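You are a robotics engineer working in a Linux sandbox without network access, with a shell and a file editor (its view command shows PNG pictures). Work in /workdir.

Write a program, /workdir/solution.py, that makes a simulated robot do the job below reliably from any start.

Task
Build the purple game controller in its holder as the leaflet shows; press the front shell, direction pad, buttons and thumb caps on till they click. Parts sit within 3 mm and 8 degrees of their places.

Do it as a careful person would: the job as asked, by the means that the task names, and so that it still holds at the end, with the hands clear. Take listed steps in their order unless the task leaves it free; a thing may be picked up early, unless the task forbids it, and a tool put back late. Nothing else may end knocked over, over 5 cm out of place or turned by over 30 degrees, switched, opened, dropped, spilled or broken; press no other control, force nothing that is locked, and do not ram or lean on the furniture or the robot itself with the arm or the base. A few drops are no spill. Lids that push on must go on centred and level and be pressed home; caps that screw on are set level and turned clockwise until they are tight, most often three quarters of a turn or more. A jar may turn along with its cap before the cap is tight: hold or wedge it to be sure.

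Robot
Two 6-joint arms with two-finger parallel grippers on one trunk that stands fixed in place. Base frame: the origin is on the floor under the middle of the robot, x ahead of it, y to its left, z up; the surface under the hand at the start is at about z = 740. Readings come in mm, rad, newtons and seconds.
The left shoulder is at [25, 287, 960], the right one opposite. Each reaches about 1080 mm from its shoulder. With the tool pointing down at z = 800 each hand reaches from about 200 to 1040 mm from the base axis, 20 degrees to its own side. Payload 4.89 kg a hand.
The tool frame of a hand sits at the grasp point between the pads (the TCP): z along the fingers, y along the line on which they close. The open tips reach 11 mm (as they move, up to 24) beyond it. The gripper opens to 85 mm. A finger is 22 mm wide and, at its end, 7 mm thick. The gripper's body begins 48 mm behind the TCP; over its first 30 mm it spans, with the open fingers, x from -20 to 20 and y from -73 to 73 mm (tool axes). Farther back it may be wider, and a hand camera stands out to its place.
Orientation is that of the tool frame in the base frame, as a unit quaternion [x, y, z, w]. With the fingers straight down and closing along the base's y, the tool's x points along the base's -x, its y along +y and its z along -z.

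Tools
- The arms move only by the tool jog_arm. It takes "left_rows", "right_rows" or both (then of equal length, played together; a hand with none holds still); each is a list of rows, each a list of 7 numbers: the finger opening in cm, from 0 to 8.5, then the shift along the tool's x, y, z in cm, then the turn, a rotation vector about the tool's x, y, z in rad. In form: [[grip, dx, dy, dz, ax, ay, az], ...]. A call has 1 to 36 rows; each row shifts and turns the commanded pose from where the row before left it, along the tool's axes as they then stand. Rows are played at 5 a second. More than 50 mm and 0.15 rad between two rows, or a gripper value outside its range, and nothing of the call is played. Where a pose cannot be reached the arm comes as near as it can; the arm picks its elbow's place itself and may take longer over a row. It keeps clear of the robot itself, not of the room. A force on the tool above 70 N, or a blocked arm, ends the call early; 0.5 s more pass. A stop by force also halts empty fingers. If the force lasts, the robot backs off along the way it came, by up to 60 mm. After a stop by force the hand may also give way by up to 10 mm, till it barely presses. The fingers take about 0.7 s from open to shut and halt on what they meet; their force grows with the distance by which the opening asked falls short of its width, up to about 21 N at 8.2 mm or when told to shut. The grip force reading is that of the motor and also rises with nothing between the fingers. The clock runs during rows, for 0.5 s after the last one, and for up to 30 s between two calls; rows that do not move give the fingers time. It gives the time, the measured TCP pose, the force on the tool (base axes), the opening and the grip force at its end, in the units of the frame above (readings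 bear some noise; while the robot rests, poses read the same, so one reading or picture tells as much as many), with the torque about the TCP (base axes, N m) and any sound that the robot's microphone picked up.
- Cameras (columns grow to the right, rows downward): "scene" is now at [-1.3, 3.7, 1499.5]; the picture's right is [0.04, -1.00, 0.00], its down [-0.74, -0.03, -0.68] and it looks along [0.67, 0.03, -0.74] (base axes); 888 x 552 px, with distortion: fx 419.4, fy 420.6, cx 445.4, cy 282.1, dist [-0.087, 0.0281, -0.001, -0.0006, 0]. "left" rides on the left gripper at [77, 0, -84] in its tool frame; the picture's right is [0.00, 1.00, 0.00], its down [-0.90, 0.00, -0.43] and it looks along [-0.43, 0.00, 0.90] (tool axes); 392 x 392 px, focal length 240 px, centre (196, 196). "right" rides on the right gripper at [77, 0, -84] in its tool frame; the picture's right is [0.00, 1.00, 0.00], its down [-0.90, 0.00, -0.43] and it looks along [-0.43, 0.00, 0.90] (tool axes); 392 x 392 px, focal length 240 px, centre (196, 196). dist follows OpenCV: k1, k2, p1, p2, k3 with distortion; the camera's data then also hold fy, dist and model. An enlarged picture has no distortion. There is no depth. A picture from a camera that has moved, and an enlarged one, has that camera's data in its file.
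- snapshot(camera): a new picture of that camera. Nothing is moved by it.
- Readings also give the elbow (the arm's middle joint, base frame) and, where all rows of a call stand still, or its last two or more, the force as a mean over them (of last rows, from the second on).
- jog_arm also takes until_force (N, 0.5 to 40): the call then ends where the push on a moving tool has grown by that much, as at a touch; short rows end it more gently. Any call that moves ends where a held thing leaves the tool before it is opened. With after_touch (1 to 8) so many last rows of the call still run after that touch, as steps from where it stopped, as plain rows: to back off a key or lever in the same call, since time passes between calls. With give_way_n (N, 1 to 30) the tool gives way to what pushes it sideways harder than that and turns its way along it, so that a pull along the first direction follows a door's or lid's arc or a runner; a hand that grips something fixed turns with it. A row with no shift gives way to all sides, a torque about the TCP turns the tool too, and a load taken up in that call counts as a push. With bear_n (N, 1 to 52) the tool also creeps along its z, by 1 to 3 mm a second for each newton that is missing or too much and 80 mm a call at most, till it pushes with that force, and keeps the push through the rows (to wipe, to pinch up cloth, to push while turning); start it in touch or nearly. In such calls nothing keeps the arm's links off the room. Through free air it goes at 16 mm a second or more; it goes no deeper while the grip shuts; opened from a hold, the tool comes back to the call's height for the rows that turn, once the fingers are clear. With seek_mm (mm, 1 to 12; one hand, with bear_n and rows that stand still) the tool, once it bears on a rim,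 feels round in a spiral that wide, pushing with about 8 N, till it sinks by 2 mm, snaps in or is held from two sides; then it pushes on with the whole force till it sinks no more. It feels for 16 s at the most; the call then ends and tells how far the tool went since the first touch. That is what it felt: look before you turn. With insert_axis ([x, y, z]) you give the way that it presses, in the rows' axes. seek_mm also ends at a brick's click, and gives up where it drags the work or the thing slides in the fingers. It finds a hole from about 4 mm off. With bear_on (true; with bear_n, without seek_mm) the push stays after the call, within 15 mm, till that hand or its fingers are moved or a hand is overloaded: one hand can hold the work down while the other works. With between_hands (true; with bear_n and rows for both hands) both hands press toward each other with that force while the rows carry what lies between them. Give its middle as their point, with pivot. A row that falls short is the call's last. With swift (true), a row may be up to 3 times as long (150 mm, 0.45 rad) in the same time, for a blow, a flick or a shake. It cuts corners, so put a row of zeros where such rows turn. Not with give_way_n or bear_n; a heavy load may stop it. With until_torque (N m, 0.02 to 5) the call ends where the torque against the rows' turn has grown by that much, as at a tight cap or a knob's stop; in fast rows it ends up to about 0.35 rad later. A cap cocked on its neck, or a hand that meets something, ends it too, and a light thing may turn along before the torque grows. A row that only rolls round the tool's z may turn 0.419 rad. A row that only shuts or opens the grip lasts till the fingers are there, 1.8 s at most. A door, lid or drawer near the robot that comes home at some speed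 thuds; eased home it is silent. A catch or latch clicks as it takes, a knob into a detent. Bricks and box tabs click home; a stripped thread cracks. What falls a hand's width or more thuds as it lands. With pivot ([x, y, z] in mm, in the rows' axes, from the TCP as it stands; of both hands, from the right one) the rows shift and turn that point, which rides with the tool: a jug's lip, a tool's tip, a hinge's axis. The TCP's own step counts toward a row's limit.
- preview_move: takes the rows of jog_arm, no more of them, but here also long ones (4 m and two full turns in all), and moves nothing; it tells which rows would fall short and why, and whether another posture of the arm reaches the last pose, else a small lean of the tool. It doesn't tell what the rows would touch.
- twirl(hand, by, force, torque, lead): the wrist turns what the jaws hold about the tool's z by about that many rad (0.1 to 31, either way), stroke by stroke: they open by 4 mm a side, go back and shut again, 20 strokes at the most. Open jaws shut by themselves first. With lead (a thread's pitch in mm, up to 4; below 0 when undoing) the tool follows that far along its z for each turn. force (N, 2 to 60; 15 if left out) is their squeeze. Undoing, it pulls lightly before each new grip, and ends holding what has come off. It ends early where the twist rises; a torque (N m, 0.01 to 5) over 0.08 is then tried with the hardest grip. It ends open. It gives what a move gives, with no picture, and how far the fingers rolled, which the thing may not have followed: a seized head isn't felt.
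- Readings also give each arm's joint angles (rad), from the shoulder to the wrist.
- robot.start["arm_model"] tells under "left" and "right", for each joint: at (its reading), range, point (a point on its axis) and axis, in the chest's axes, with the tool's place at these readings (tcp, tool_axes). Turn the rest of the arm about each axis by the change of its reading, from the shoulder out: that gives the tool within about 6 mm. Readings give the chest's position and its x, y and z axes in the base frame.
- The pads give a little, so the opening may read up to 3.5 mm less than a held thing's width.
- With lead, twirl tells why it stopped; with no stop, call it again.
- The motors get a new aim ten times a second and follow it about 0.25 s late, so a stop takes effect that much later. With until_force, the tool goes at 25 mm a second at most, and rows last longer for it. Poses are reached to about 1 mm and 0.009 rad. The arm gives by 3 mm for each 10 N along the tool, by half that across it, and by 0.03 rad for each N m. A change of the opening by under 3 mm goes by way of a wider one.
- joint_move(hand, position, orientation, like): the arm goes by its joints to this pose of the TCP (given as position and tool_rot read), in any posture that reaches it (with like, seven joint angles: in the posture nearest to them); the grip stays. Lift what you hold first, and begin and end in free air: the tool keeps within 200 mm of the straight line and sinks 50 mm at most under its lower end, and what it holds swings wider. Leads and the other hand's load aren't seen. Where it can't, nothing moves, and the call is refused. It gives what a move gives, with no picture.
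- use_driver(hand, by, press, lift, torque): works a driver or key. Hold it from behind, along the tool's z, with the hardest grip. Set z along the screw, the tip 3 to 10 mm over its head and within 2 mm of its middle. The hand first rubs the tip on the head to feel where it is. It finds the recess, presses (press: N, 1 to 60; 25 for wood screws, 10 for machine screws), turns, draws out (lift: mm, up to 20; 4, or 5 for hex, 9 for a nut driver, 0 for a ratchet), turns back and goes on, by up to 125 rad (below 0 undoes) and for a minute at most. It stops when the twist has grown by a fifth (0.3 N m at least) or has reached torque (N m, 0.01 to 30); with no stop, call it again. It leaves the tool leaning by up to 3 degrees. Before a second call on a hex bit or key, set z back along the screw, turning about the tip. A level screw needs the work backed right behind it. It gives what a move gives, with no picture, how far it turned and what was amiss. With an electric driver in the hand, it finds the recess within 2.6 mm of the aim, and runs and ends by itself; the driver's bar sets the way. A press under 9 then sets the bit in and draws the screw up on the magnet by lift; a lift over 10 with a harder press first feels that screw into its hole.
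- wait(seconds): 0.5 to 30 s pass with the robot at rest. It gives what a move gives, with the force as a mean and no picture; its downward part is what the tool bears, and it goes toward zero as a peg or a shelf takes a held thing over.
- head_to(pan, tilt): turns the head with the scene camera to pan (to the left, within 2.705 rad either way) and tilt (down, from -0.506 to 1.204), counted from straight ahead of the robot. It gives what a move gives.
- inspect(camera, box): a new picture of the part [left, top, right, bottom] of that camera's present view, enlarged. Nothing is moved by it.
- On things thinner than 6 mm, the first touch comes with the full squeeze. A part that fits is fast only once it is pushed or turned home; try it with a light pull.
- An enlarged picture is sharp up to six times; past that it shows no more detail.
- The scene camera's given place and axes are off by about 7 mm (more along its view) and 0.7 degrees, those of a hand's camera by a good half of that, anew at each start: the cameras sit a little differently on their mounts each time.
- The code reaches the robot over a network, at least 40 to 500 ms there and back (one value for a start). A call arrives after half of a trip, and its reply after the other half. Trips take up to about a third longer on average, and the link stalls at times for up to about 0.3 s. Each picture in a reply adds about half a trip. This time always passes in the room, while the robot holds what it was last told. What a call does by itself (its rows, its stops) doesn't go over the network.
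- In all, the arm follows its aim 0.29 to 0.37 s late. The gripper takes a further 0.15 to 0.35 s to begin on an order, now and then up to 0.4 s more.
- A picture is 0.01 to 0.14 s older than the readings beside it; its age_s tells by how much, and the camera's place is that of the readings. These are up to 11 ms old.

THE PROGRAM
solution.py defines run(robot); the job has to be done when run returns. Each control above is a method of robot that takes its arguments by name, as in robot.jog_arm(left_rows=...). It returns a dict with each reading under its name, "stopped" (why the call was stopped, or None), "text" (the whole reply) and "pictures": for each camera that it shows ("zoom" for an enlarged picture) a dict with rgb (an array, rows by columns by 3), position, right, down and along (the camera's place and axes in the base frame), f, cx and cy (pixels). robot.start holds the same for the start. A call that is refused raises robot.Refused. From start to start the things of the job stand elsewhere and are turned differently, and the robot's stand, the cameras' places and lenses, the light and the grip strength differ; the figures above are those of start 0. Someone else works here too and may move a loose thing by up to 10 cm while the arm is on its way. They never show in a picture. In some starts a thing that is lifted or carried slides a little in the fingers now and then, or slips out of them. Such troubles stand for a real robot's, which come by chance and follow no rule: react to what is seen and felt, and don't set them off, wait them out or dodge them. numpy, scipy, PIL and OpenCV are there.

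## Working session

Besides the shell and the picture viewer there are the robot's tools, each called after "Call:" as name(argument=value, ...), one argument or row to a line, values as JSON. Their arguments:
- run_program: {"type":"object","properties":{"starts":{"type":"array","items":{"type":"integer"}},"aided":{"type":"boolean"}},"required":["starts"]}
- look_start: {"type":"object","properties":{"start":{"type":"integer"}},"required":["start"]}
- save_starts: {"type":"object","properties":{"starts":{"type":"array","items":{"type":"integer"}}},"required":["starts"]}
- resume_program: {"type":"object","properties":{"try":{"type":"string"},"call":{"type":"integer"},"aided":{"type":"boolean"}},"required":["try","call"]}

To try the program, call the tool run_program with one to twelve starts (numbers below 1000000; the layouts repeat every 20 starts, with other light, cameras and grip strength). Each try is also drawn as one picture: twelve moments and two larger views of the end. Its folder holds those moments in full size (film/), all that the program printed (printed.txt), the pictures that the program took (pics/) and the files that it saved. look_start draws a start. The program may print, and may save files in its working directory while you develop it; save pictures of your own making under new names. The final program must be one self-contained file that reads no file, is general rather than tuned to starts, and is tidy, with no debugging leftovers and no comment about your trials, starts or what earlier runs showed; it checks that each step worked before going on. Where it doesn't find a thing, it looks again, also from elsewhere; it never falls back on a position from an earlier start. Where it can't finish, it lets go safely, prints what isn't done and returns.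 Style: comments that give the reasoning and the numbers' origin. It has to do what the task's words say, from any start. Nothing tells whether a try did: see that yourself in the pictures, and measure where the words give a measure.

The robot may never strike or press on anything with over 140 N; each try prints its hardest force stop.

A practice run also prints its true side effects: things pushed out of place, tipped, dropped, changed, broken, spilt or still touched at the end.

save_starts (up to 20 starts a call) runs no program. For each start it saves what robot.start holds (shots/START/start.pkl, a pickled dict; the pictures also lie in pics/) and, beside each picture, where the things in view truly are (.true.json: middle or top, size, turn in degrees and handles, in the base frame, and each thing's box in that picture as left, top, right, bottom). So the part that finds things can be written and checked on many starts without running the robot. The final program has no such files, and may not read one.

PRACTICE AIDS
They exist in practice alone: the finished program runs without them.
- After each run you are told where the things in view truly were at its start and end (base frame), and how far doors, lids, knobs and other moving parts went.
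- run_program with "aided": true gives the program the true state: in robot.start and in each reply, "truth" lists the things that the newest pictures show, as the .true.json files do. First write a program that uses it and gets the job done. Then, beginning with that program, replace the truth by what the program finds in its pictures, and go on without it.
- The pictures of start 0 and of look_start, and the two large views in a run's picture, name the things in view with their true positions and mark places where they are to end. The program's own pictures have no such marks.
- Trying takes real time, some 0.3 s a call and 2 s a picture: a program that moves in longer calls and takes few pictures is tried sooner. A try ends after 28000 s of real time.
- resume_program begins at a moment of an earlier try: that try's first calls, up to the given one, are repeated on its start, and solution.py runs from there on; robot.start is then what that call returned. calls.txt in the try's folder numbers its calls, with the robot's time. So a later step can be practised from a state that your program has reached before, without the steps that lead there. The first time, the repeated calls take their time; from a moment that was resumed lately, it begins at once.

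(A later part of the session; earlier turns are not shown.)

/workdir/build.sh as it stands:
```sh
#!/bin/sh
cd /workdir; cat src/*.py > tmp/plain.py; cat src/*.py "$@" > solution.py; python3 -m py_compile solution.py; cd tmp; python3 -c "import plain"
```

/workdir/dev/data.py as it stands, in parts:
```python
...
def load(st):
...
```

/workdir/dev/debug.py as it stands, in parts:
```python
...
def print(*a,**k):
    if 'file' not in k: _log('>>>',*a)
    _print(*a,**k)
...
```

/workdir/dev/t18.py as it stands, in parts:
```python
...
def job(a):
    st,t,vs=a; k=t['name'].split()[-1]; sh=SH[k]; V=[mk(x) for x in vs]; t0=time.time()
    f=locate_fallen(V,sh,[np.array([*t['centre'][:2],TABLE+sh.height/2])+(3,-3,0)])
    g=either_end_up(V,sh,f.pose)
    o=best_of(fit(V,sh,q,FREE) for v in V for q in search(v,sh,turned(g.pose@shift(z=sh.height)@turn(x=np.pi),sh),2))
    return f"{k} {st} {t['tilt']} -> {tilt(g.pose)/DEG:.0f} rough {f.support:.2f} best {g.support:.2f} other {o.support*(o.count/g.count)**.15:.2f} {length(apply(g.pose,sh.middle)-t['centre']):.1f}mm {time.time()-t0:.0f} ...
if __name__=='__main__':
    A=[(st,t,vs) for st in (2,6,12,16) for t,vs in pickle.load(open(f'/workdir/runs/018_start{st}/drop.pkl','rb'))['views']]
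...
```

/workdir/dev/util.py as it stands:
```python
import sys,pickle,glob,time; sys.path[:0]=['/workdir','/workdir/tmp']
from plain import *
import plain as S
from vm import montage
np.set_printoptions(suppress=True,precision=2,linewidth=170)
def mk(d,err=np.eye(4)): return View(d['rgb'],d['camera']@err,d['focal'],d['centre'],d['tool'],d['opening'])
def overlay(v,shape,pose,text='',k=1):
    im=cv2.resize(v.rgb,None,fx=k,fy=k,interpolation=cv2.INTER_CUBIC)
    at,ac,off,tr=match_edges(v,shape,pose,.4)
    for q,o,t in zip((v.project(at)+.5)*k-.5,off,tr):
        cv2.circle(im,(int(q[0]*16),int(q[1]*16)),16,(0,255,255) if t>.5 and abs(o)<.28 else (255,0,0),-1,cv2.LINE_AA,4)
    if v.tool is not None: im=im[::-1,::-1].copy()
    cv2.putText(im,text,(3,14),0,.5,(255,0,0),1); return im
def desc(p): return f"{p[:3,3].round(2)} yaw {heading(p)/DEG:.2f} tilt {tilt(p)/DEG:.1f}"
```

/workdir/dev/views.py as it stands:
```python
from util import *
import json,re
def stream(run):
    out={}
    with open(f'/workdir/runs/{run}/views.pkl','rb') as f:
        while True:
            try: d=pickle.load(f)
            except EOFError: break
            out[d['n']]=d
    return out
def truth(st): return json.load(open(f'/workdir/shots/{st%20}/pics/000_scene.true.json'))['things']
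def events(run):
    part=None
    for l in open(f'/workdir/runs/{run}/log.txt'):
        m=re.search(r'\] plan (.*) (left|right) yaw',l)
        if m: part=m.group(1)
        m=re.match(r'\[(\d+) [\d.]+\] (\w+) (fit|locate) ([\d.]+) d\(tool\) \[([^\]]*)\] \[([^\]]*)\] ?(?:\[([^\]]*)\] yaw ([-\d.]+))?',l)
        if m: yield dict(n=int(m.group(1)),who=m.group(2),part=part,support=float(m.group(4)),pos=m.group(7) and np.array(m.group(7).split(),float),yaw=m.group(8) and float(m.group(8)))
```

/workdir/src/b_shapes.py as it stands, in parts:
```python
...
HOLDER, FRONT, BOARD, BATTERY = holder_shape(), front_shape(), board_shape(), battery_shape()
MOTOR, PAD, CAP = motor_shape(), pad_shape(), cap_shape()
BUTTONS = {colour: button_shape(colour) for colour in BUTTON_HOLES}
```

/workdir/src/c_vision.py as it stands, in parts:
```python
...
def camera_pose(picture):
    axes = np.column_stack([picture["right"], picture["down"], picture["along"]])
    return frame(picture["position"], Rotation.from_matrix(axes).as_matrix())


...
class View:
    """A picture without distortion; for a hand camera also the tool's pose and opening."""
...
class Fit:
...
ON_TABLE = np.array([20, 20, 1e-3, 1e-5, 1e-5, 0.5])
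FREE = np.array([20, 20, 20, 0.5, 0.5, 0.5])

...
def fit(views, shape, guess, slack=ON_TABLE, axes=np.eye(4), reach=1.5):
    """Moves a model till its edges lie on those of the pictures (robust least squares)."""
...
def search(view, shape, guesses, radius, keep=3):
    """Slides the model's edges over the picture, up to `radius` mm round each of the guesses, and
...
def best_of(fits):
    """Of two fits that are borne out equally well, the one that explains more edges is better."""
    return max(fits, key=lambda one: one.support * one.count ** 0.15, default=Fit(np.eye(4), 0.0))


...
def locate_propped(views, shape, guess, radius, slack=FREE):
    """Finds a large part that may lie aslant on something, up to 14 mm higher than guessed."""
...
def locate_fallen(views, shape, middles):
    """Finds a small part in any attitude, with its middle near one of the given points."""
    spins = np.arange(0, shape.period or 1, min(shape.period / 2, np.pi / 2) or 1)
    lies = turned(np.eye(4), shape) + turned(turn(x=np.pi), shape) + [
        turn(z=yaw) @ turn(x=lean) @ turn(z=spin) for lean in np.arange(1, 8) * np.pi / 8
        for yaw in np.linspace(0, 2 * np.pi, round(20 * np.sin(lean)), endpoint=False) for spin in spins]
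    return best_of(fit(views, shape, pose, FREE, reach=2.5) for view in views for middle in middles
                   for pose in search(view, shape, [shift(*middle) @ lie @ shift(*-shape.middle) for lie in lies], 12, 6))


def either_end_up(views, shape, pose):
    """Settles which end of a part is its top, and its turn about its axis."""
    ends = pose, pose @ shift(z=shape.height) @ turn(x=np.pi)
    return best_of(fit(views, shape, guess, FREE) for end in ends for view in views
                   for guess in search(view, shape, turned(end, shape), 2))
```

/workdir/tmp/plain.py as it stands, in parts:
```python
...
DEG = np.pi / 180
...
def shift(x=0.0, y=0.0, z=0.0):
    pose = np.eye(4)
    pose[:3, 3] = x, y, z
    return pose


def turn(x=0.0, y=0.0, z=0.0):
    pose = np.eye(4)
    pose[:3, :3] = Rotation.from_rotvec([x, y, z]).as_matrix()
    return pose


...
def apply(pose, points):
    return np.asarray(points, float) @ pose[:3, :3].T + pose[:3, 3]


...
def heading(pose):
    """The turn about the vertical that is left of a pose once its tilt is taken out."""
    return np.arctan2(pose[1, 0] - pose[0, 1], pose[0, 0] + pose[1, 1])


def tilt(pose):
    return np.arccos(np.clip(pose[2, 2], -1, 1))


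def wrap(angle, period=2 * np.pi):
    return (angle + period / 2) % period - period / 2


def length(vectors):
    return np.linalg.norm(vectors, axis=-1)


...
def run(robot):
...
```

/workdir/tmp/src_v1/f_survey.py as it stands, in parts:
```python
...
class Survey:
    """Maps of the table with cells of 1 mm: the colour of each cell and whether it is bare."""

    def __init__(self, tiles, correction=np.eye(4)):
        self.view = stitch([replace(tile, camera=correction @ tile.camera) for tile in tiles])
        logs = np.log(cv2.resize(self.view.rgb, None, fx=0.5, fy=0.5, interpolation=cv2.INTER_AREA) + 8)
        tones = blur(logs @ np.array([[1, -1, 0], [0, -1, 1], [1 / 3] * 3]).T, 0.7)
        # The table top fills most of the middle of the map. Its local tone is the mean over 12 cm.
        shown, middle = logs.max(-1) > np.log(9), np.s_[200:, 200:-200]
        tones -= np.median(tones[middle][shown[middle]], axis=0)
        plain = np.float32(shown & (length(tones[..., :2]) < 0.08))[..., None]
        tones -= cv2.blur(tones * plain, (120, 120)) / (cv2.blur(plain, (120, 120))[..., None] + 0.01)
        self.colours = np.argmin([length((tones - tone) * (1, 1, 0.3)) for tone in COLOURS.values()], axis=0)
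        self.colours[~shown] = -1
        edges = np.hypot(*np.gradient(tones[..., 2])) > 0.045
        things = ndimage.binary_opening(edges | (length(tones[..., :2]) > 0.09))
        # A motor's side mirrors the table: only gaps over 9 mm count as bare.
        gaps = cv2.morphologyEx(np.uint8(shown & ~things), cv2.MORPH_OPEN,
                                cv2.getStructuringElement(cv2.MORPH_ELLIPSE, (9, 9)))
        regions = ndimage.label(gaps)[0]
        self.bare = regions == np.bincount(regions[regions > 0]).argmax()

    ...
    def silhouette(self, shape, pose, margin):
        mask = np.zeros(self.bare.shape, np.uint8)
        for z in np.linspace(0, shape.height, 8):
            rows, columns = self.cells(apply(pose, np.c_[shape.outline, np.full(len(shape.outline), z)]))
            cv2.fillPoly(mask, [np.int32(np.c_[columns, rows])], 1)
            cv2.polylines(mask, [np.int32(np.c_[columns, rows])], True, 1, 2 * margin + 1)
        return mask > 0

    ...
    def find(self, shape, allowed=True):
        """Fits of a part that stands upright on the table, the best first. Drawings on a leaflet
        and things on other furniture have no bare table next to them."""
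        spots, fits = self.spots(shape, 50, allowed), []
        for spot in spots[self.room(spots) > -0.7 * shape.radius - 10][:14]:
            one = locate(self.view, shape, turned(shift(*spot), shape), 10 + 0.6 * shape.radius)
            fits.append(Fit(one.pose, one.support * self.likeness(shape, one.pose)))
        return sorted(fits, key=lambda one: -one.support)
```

```bash
cd /workdir && python3 - <<'E'
p='src/c_vision.py'; s=open(p).read()
a=s.index('    return best_of(fit(views, shape, pose, FREE, reach=2.5) for view'); b=s.index('def either_end_up')
s=s[:a]+'''    guesses = [pose for view in views for middle in middles for pose in
               search(view, shape, [shift(*middle) @ lie @ shift(*-shape.middle) for lie in lies], 12, 8)]
    return best_of(fit(views, shape, fit(views, shape, pose, FREE, reach=2.5).pose, FREE) for pose in guesses)


'''+s[b:]
open(p,'w').write(s)
p='src/f_survey.py'; s=open(p).read()
s=s.replace('''            fits.append(Fit(one.pose, one.support * self.likeness''','''            if shape in (BOARD, FRONT) and one.support < 0.7 and len(fits) < 2:
                one = best_of([one] + [locate_propped([self.view], shape, one.pose @ turn(z=angle), 25, ASLANT)
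                                       for angle in (0, np.pi)])
            fits.append(Fit(one.pose, one.support * self.likeness''')
open(p,'w').write(s)
p='src/c_vision.py'; s=open(p).read()
s=s.replace('FREE = np.array','ASLANT = np.array([20, 20, 2, 0.5, 0.5, 0.5])\nFREE = np.array')
open(p,'w').write(s)
E
./build.sh dev/debug.py; cat >> dev/views.py <<'E'
def tiles_of(run,first=6):
    out=[]
    for k in range(first,first+9):
        j=json.load(open(f'/workdir/runs/{run}/pics/{k:03d}_zoom.json'))
        out.append(View(cv2.imread(f'/workdir/runs/{run}/pics/{k:03d}_zoom.png')[:,:,::-1].copy(),camera_pose(j),j['f'],(j['cx'],j['cy'])))
    return out
def cal_of(run): return pickle.load(open(f'/workdir/runs/{run}/cal.pkl','rb'))
import os
def runs_of(*p): return [r for r in sorted(os.listdir('/workdir/runs')) if r[:3] in p]
NAMES={'rumble motor':MOTOR,'battery pack':BATTERY,'stick board':BOARD,'purple front shell':FRONT,'white thumb cap':CAP,'direction pad':PAD,**{f'{c} face button':b for c,b in BUTTONS.items()}}
E
cat > dev/t19.py <<'E'
from views import *
from multiprocessing import Pool
def job(run):
    st=int(run.split('start')[1]); c=cal_of(run); t0=time.time(); sv=Survey(tiles_of(run),c['correction']); T=truth(st); taken=sv.silhouette(HOLDER,c['holder'],0); out=f'{st} holder {[round(f.support,2) for f in sv.find(HOLDER)[:2]]}'.replace('np.float64','')
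    for name,sh in NAMES.items():
        fs=sv.find(sh,~taken); tt=[np.array(t['centre'][:2]) for t in T if t['name']==name]
        d=[min([length(apply(f.pose,sh.middle)[:2]-x) for x in tt],default=999) for f in fs]
        good=sorted([f.support for f,e in zip(fs,d) if e<8])[::-1][:len(tt)]; bad=[f.support for f,e in zip(fs,d) if e>=25]
        out+=f" {name.split()[0][:3]} {min(good) if len(good)==len(tt)>0 else 0:.2f}/{max(bad,default=0):.2f}"
        if sh is BOARD: out+=f"(t{tilt(fs[0].pose)/DEG:.0f} e{d[0]:.0f} y{wrap(heading(fs[0].pose)/DEG-[t['yaw'] for t in T if t['name']==name][0],360):.0f})"
    return out+f' {time.time()-t0:.0f}s'
if __name__=='__main__':
    for l in Pool(2).map(job,runs_of(*sys.argv[1:])): print(l.replace('0.','.'))
E
cd dev; OMP_NUM_THREADS=1 python3 t19.py 015 016
```

```text
multiprocessing.pool.RemoteTraceback: 
"""
Traceback (most recent call last):
  File "/workdir/dev/t19.py", line 4, in job
    st=int(run.split('start')[1]); c=cal_of(run); t0=time.time(); sv=Survey(tiles_of(run),c['correction']); T=truth(st); taken=sv.silhouette(HOLDER,c['holder'],0); out=f'{st} holder {[round(f.support,2) for f in sv.find(HOLDER)[:2]]}'.replace('np.float64','')
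                                                                            ~~~~~~~~^^^^^
  File "/workdir/dev/views.py", line 22, in tiles_of
    j=json.load(open(f'/workdir/runs/{run}/pics/{k:03d}_zoom.json'))
                ~~~~^^^^^^^^^^^^^^^^^^^^^^^^^^^^^^^^^^^^^^^^^^^^^^^
FileNotFoundError: [Errno 2] No such file or directory: '/workdir/runs/016_start46/pics/014_zoom.json'
"""

The above exception was the direct cause of the following exception:

Traceback (most recent call last):
  File "/workdir/dev/t19.py", line 13, in <module>
    for l in Pool(2).map(job,runs_of(*sys.argv[1:])): print(l.replace('0.','.'))
             ~~~~~~~~~~~^^^^^^^^^^^^^^^^^^^^^^^^^^^^
FileNotFoundError: [Errno 2] No such file or directory: '/workdir/runs/016_start46/pics/014_zoom.json'
```

```bash
cd /workdir && python3 - <<'E'
p='dev/views.py'; s=open(p).read()
s=s.replace("def tiles_of(run,first=6):","def tiles_of(run,which=1):\n    first=int(sorted(f for f in os.listdir(f'/workdir/runs/{run}/pics') if f.endswith('scene.png'))[which][:3])+1")
open(p,'w').write(s)
E
cd dev; OMP_NUM_THREADS=1 python3 t19.py 015 016
```

```text
multiprocessing.pool.RemoteTraceback: 
"""
Traceback (most recent call last):
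  File "/workdir/dev/t19.py", line 4, in job
    st=int(run.split('start')[1]); c=cal_of(run); t0=time.time(); sv=Survey(tiles_of(run),c['correction']); T=truth(st); taken=sv.silhouette(HOLDER,c['holder'],0); out=f'{st} holder {[round(f.support,2) for f in sv.find(HOLDER)[:2]]}'.replace('np.float64','')
                                                                            ~~~~~~~~^^^^^
  File "/workdir/dev/views.py", line 23, in tiles_of
    j=json.load(open(f'/workdir/runs/{run}/pics/{k:03d}_zoom.json'))
                ~~~~^^^^^^^^^^^^^^^^^^^^^^^^^^^^^^^^^^^^^^^^^^^^^^^
FileNotFoundError: [Errno 2] No such file or directory: '/workdir/runs/016_start46/pics/014_zoom.json'
"""

The above exception was the direct cause of the following exception:

Traceback (most recent call last):
  File "/workdir/dev/t19.py", line 13, in <module>
    for l in Pool(2).map(job,runs_of(*sys.argv[1:])): print(l.replace('0.','.'))
             ~~~~~~~~~~~^^^^^^^^^^^^^^^^^^^^^^^^^^^^
FileNotFoundError: [Errno 2] No such file or directory: '/workdir/runs/016_start46/pics/014_zoom.json'
```

```bash
cd /workdir && ls runs/016_start46/pics | grep png | tr '\n' ' '; for r in runs/016*; do ls $r/pics | wc -l; done | tr '\n' ' '; df -h /workdir | tail -1; du -sh runs; sed -i 's/    for k in range(first,first+9):/    for k in range(first,first+9):\n        if not os.path.exists(f"\/workdir\/runs\/{run}\/pics\/{k:03d}_zoom.json"): continue/' dev/views.py; cd dev; OMP_NUM_THREADS=1 python3 t19.py 015 016 2>&1 | tail -20
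```

```text
000_left.png 000_right.png 000_scene.png 005_scene.png 006_zoom.png 007_zoom.png 008_zoom.png 009_zoom.png 010_zoom.png 011_zoom.png 012_zoom.png 013_zoom.png 015_zoom.png 018_zoom.png 019_zoom.png 020_zoom.png 023_zoom.png 026_zoom.png 028_zoom.png 031_zoom.png 035_zoom.png 037_zoom.png 038_zoom.png 040_zoom.png 043_zoom.png 046_zoom.png 049_zoom.png 052_zoom.png 057_scene.png 058_zoom.png 059_zoom.png 060_zoom.png 061_zoom.png 062_zoom.png 063_zoom.png 064_zoom.png 065_zoom.png 067_zoom.png 070_zoom.png 079_zoom.png 080_zoom.png 090_zoom.png 092_zoom.png 102_zoom.png 103_zoom.png 112_zoom.png 115_zoom.png 123_zoom.png 124_zoom.png 133_zoom.png 136_zoom.png 144_zoom.png 145_zoom.png 153_zoom.png 157_zoom.png 165_zoom.png 166_zoom.png 184_zoom.png 192_zoom.png 193_zoom.png 210_zoom.png 218_zoom.png 219_zoom.png 237_zoom.png 244_zoom.png 245_zoom.png 264_zoom.png 272_zoom.png 273_zoom.png 290_zoom.png 298_zoom.png 299_zoom.png 316_zoom.png 323_zoom.png 324_zoom.png 341_zoom.png 349_zoom.png 350_zoom.png 368_zoom.png 375_zoom.png 376_zoom.png 112 140 166 144 180 162 310 144 106 188 162 166 /dev/vda        252G  3.3G   78G   5% /
1.7G	runs
23 holder [(.9), (.9)] rum .71/.43 bat .97/.00 sti .71/.00(t8 e1 y1) pur .77/.00 whi .67/.43 dir .90/.24 whi .67/.38 yel .76/.00 pin .85/.00 tea .89/.00 ora .82/.00 8s
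28 holder [(.9), (.9)] rum .58/.48 bat .93/.00 sti .72/.00(t8 e1 y0) pur .97/.00 whi .69/.24 dir .93/.30 whi .72/.35 yel .00/.00 pin .88/.00 tea .93/.00 ora .76/.00 8s
33 holder [(.91), (.91)] rum .78/.48 bat .00/.00 sti .62/.00(t0 e7 y-0) pur .86/.00 whi .75/.35 dir .83/.30 whi .65/.40 yel .74/.00 pin .84/.00 tea .82/.00 ora .89/.00 7s
38 holder [(.9), (.9)] rum .47/.39 bat .75/.00 sti .00/.00(t0 e14 y0) pur .85/.00 whi .72/.40 dir .86/.33 whi .60/.40 yel .77/.00 pin .77/.00 tea .94/.00 ora .70/.00 7s
40 holder [(.92), (.92)] rum .45/.38 bat .95/.00 sti .86/.00(t0 e1 y0) pur .89/.00 whi .67/.30 dir .90/.31 whi .58/.37 yel .83/.00 pin .75/.00 tea .86/.00 ora .86/.00 7s
41 holder [(.92), (.92)] rum .71/.46 bat .97/.00 sti .95/.00(t0 e1 y-0) pur .91/.00 whi .69/.40 dir .92/.27 whi .68/.38 yel .80/.00 pin .89/.00 tea .87/.00 ora .73/.00 7s
42 holder [(.87), (.87)] rum .54/.44 bat .95/.00 sti .92/.00(t0 e1 y0) pur .92/.00 whi .68/.24 dir .89/.31 whi .69/.44 yel .77/.00 pin .88/.00 tea .86/.00 ora .84/.00 7s
44 holder [(.86), (.86)] rum .77/.43 bat .93/.00 sti .87/.00(t0 e1 y0) pur .91/.00 whi .69/.41 dir .92/.28 whi .63/.45 yel .75/.00 pin .81/.00 tea .89/.00 ora .83/.00 7s
45 holder [(.88), (.88)] rum .67/.42 bat .94/.00 sti .94/.00(t0 e2 y-0) pur .89/.00 whi .64/.22 dir .89/.29 whi .70/.34 yel .74/.00 pin .82/.00 tea .96/.00 ora .81/.00 7s
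46 holder [(.91), (.91)] rum .78/.48 bat .97/.00 sti .95/.00(t0 e1 y0) pur .89/.00 whi .72/.39 dir .89/.31 whi .65/.39 yel .78/.00 pin .85/.00 tea .88/.00 ora .83/.00 7s
47 holder [(.88), (.88)] rum .73/.44 bat .93/.00 sti .31/.00(t9 e1 y-0) pur .89/.00 whi .67/.40 dir .76/.20 whi .65/.33 yel .78/.00 pin .78/.00 tea .89/.00 ora .69/.00 8s
49 holder [(.9), (.9)] rum .81/.41 bat .91/.00 sti .73/.00(t0 e2 y-1) pur .89/.00 whi .71/.43 dir .89/.26 whi .63/.42 yel .73/.00 pin .82/.00 tea .88/.00 ora .82/.00 7s
50 holder [(.89), (.89)] rum .66/.46 bat .95/.00 sti .89/.00(t0 e1 y-0) pur .89/.00 whi .66/.26 dir .91/.26 whi .74/.35 yel .79/.00 pin .83/.00 tea .89/.00 ora .76/.00 7s
51 holder [(.92), (.92)] rum .68/.48 bat .95/.00 sti .71/.00(t9 e2 y-1) pur .91/.00 whi .75/.34 dir .90/.31 whi .00/.44 yel .80/.00 pin .88/.00 tea .89/.00 ora .83/.00 8s
52 holder [(.9), (.9)] rum .74/.46 bat .88/.00 sti .94/.00(t0 e1 y0) pur .91/.00 whi .73/.33 dir .90/.29 whi .67/.42 yel .71/.00 pin .81/.00 tea .86/.00 ora .80/.00 7s
54 holder [(.93), (.93)] rum .75/.47 bat .93/.00 sti .87/.00(t18 e0 y-1) pur .86/.00 whi .71/.25 dir .92/.28 whi .66/.38 yel .84/.00 pin .87/.00 tea .90/.00 ora .80/.00 7s
```

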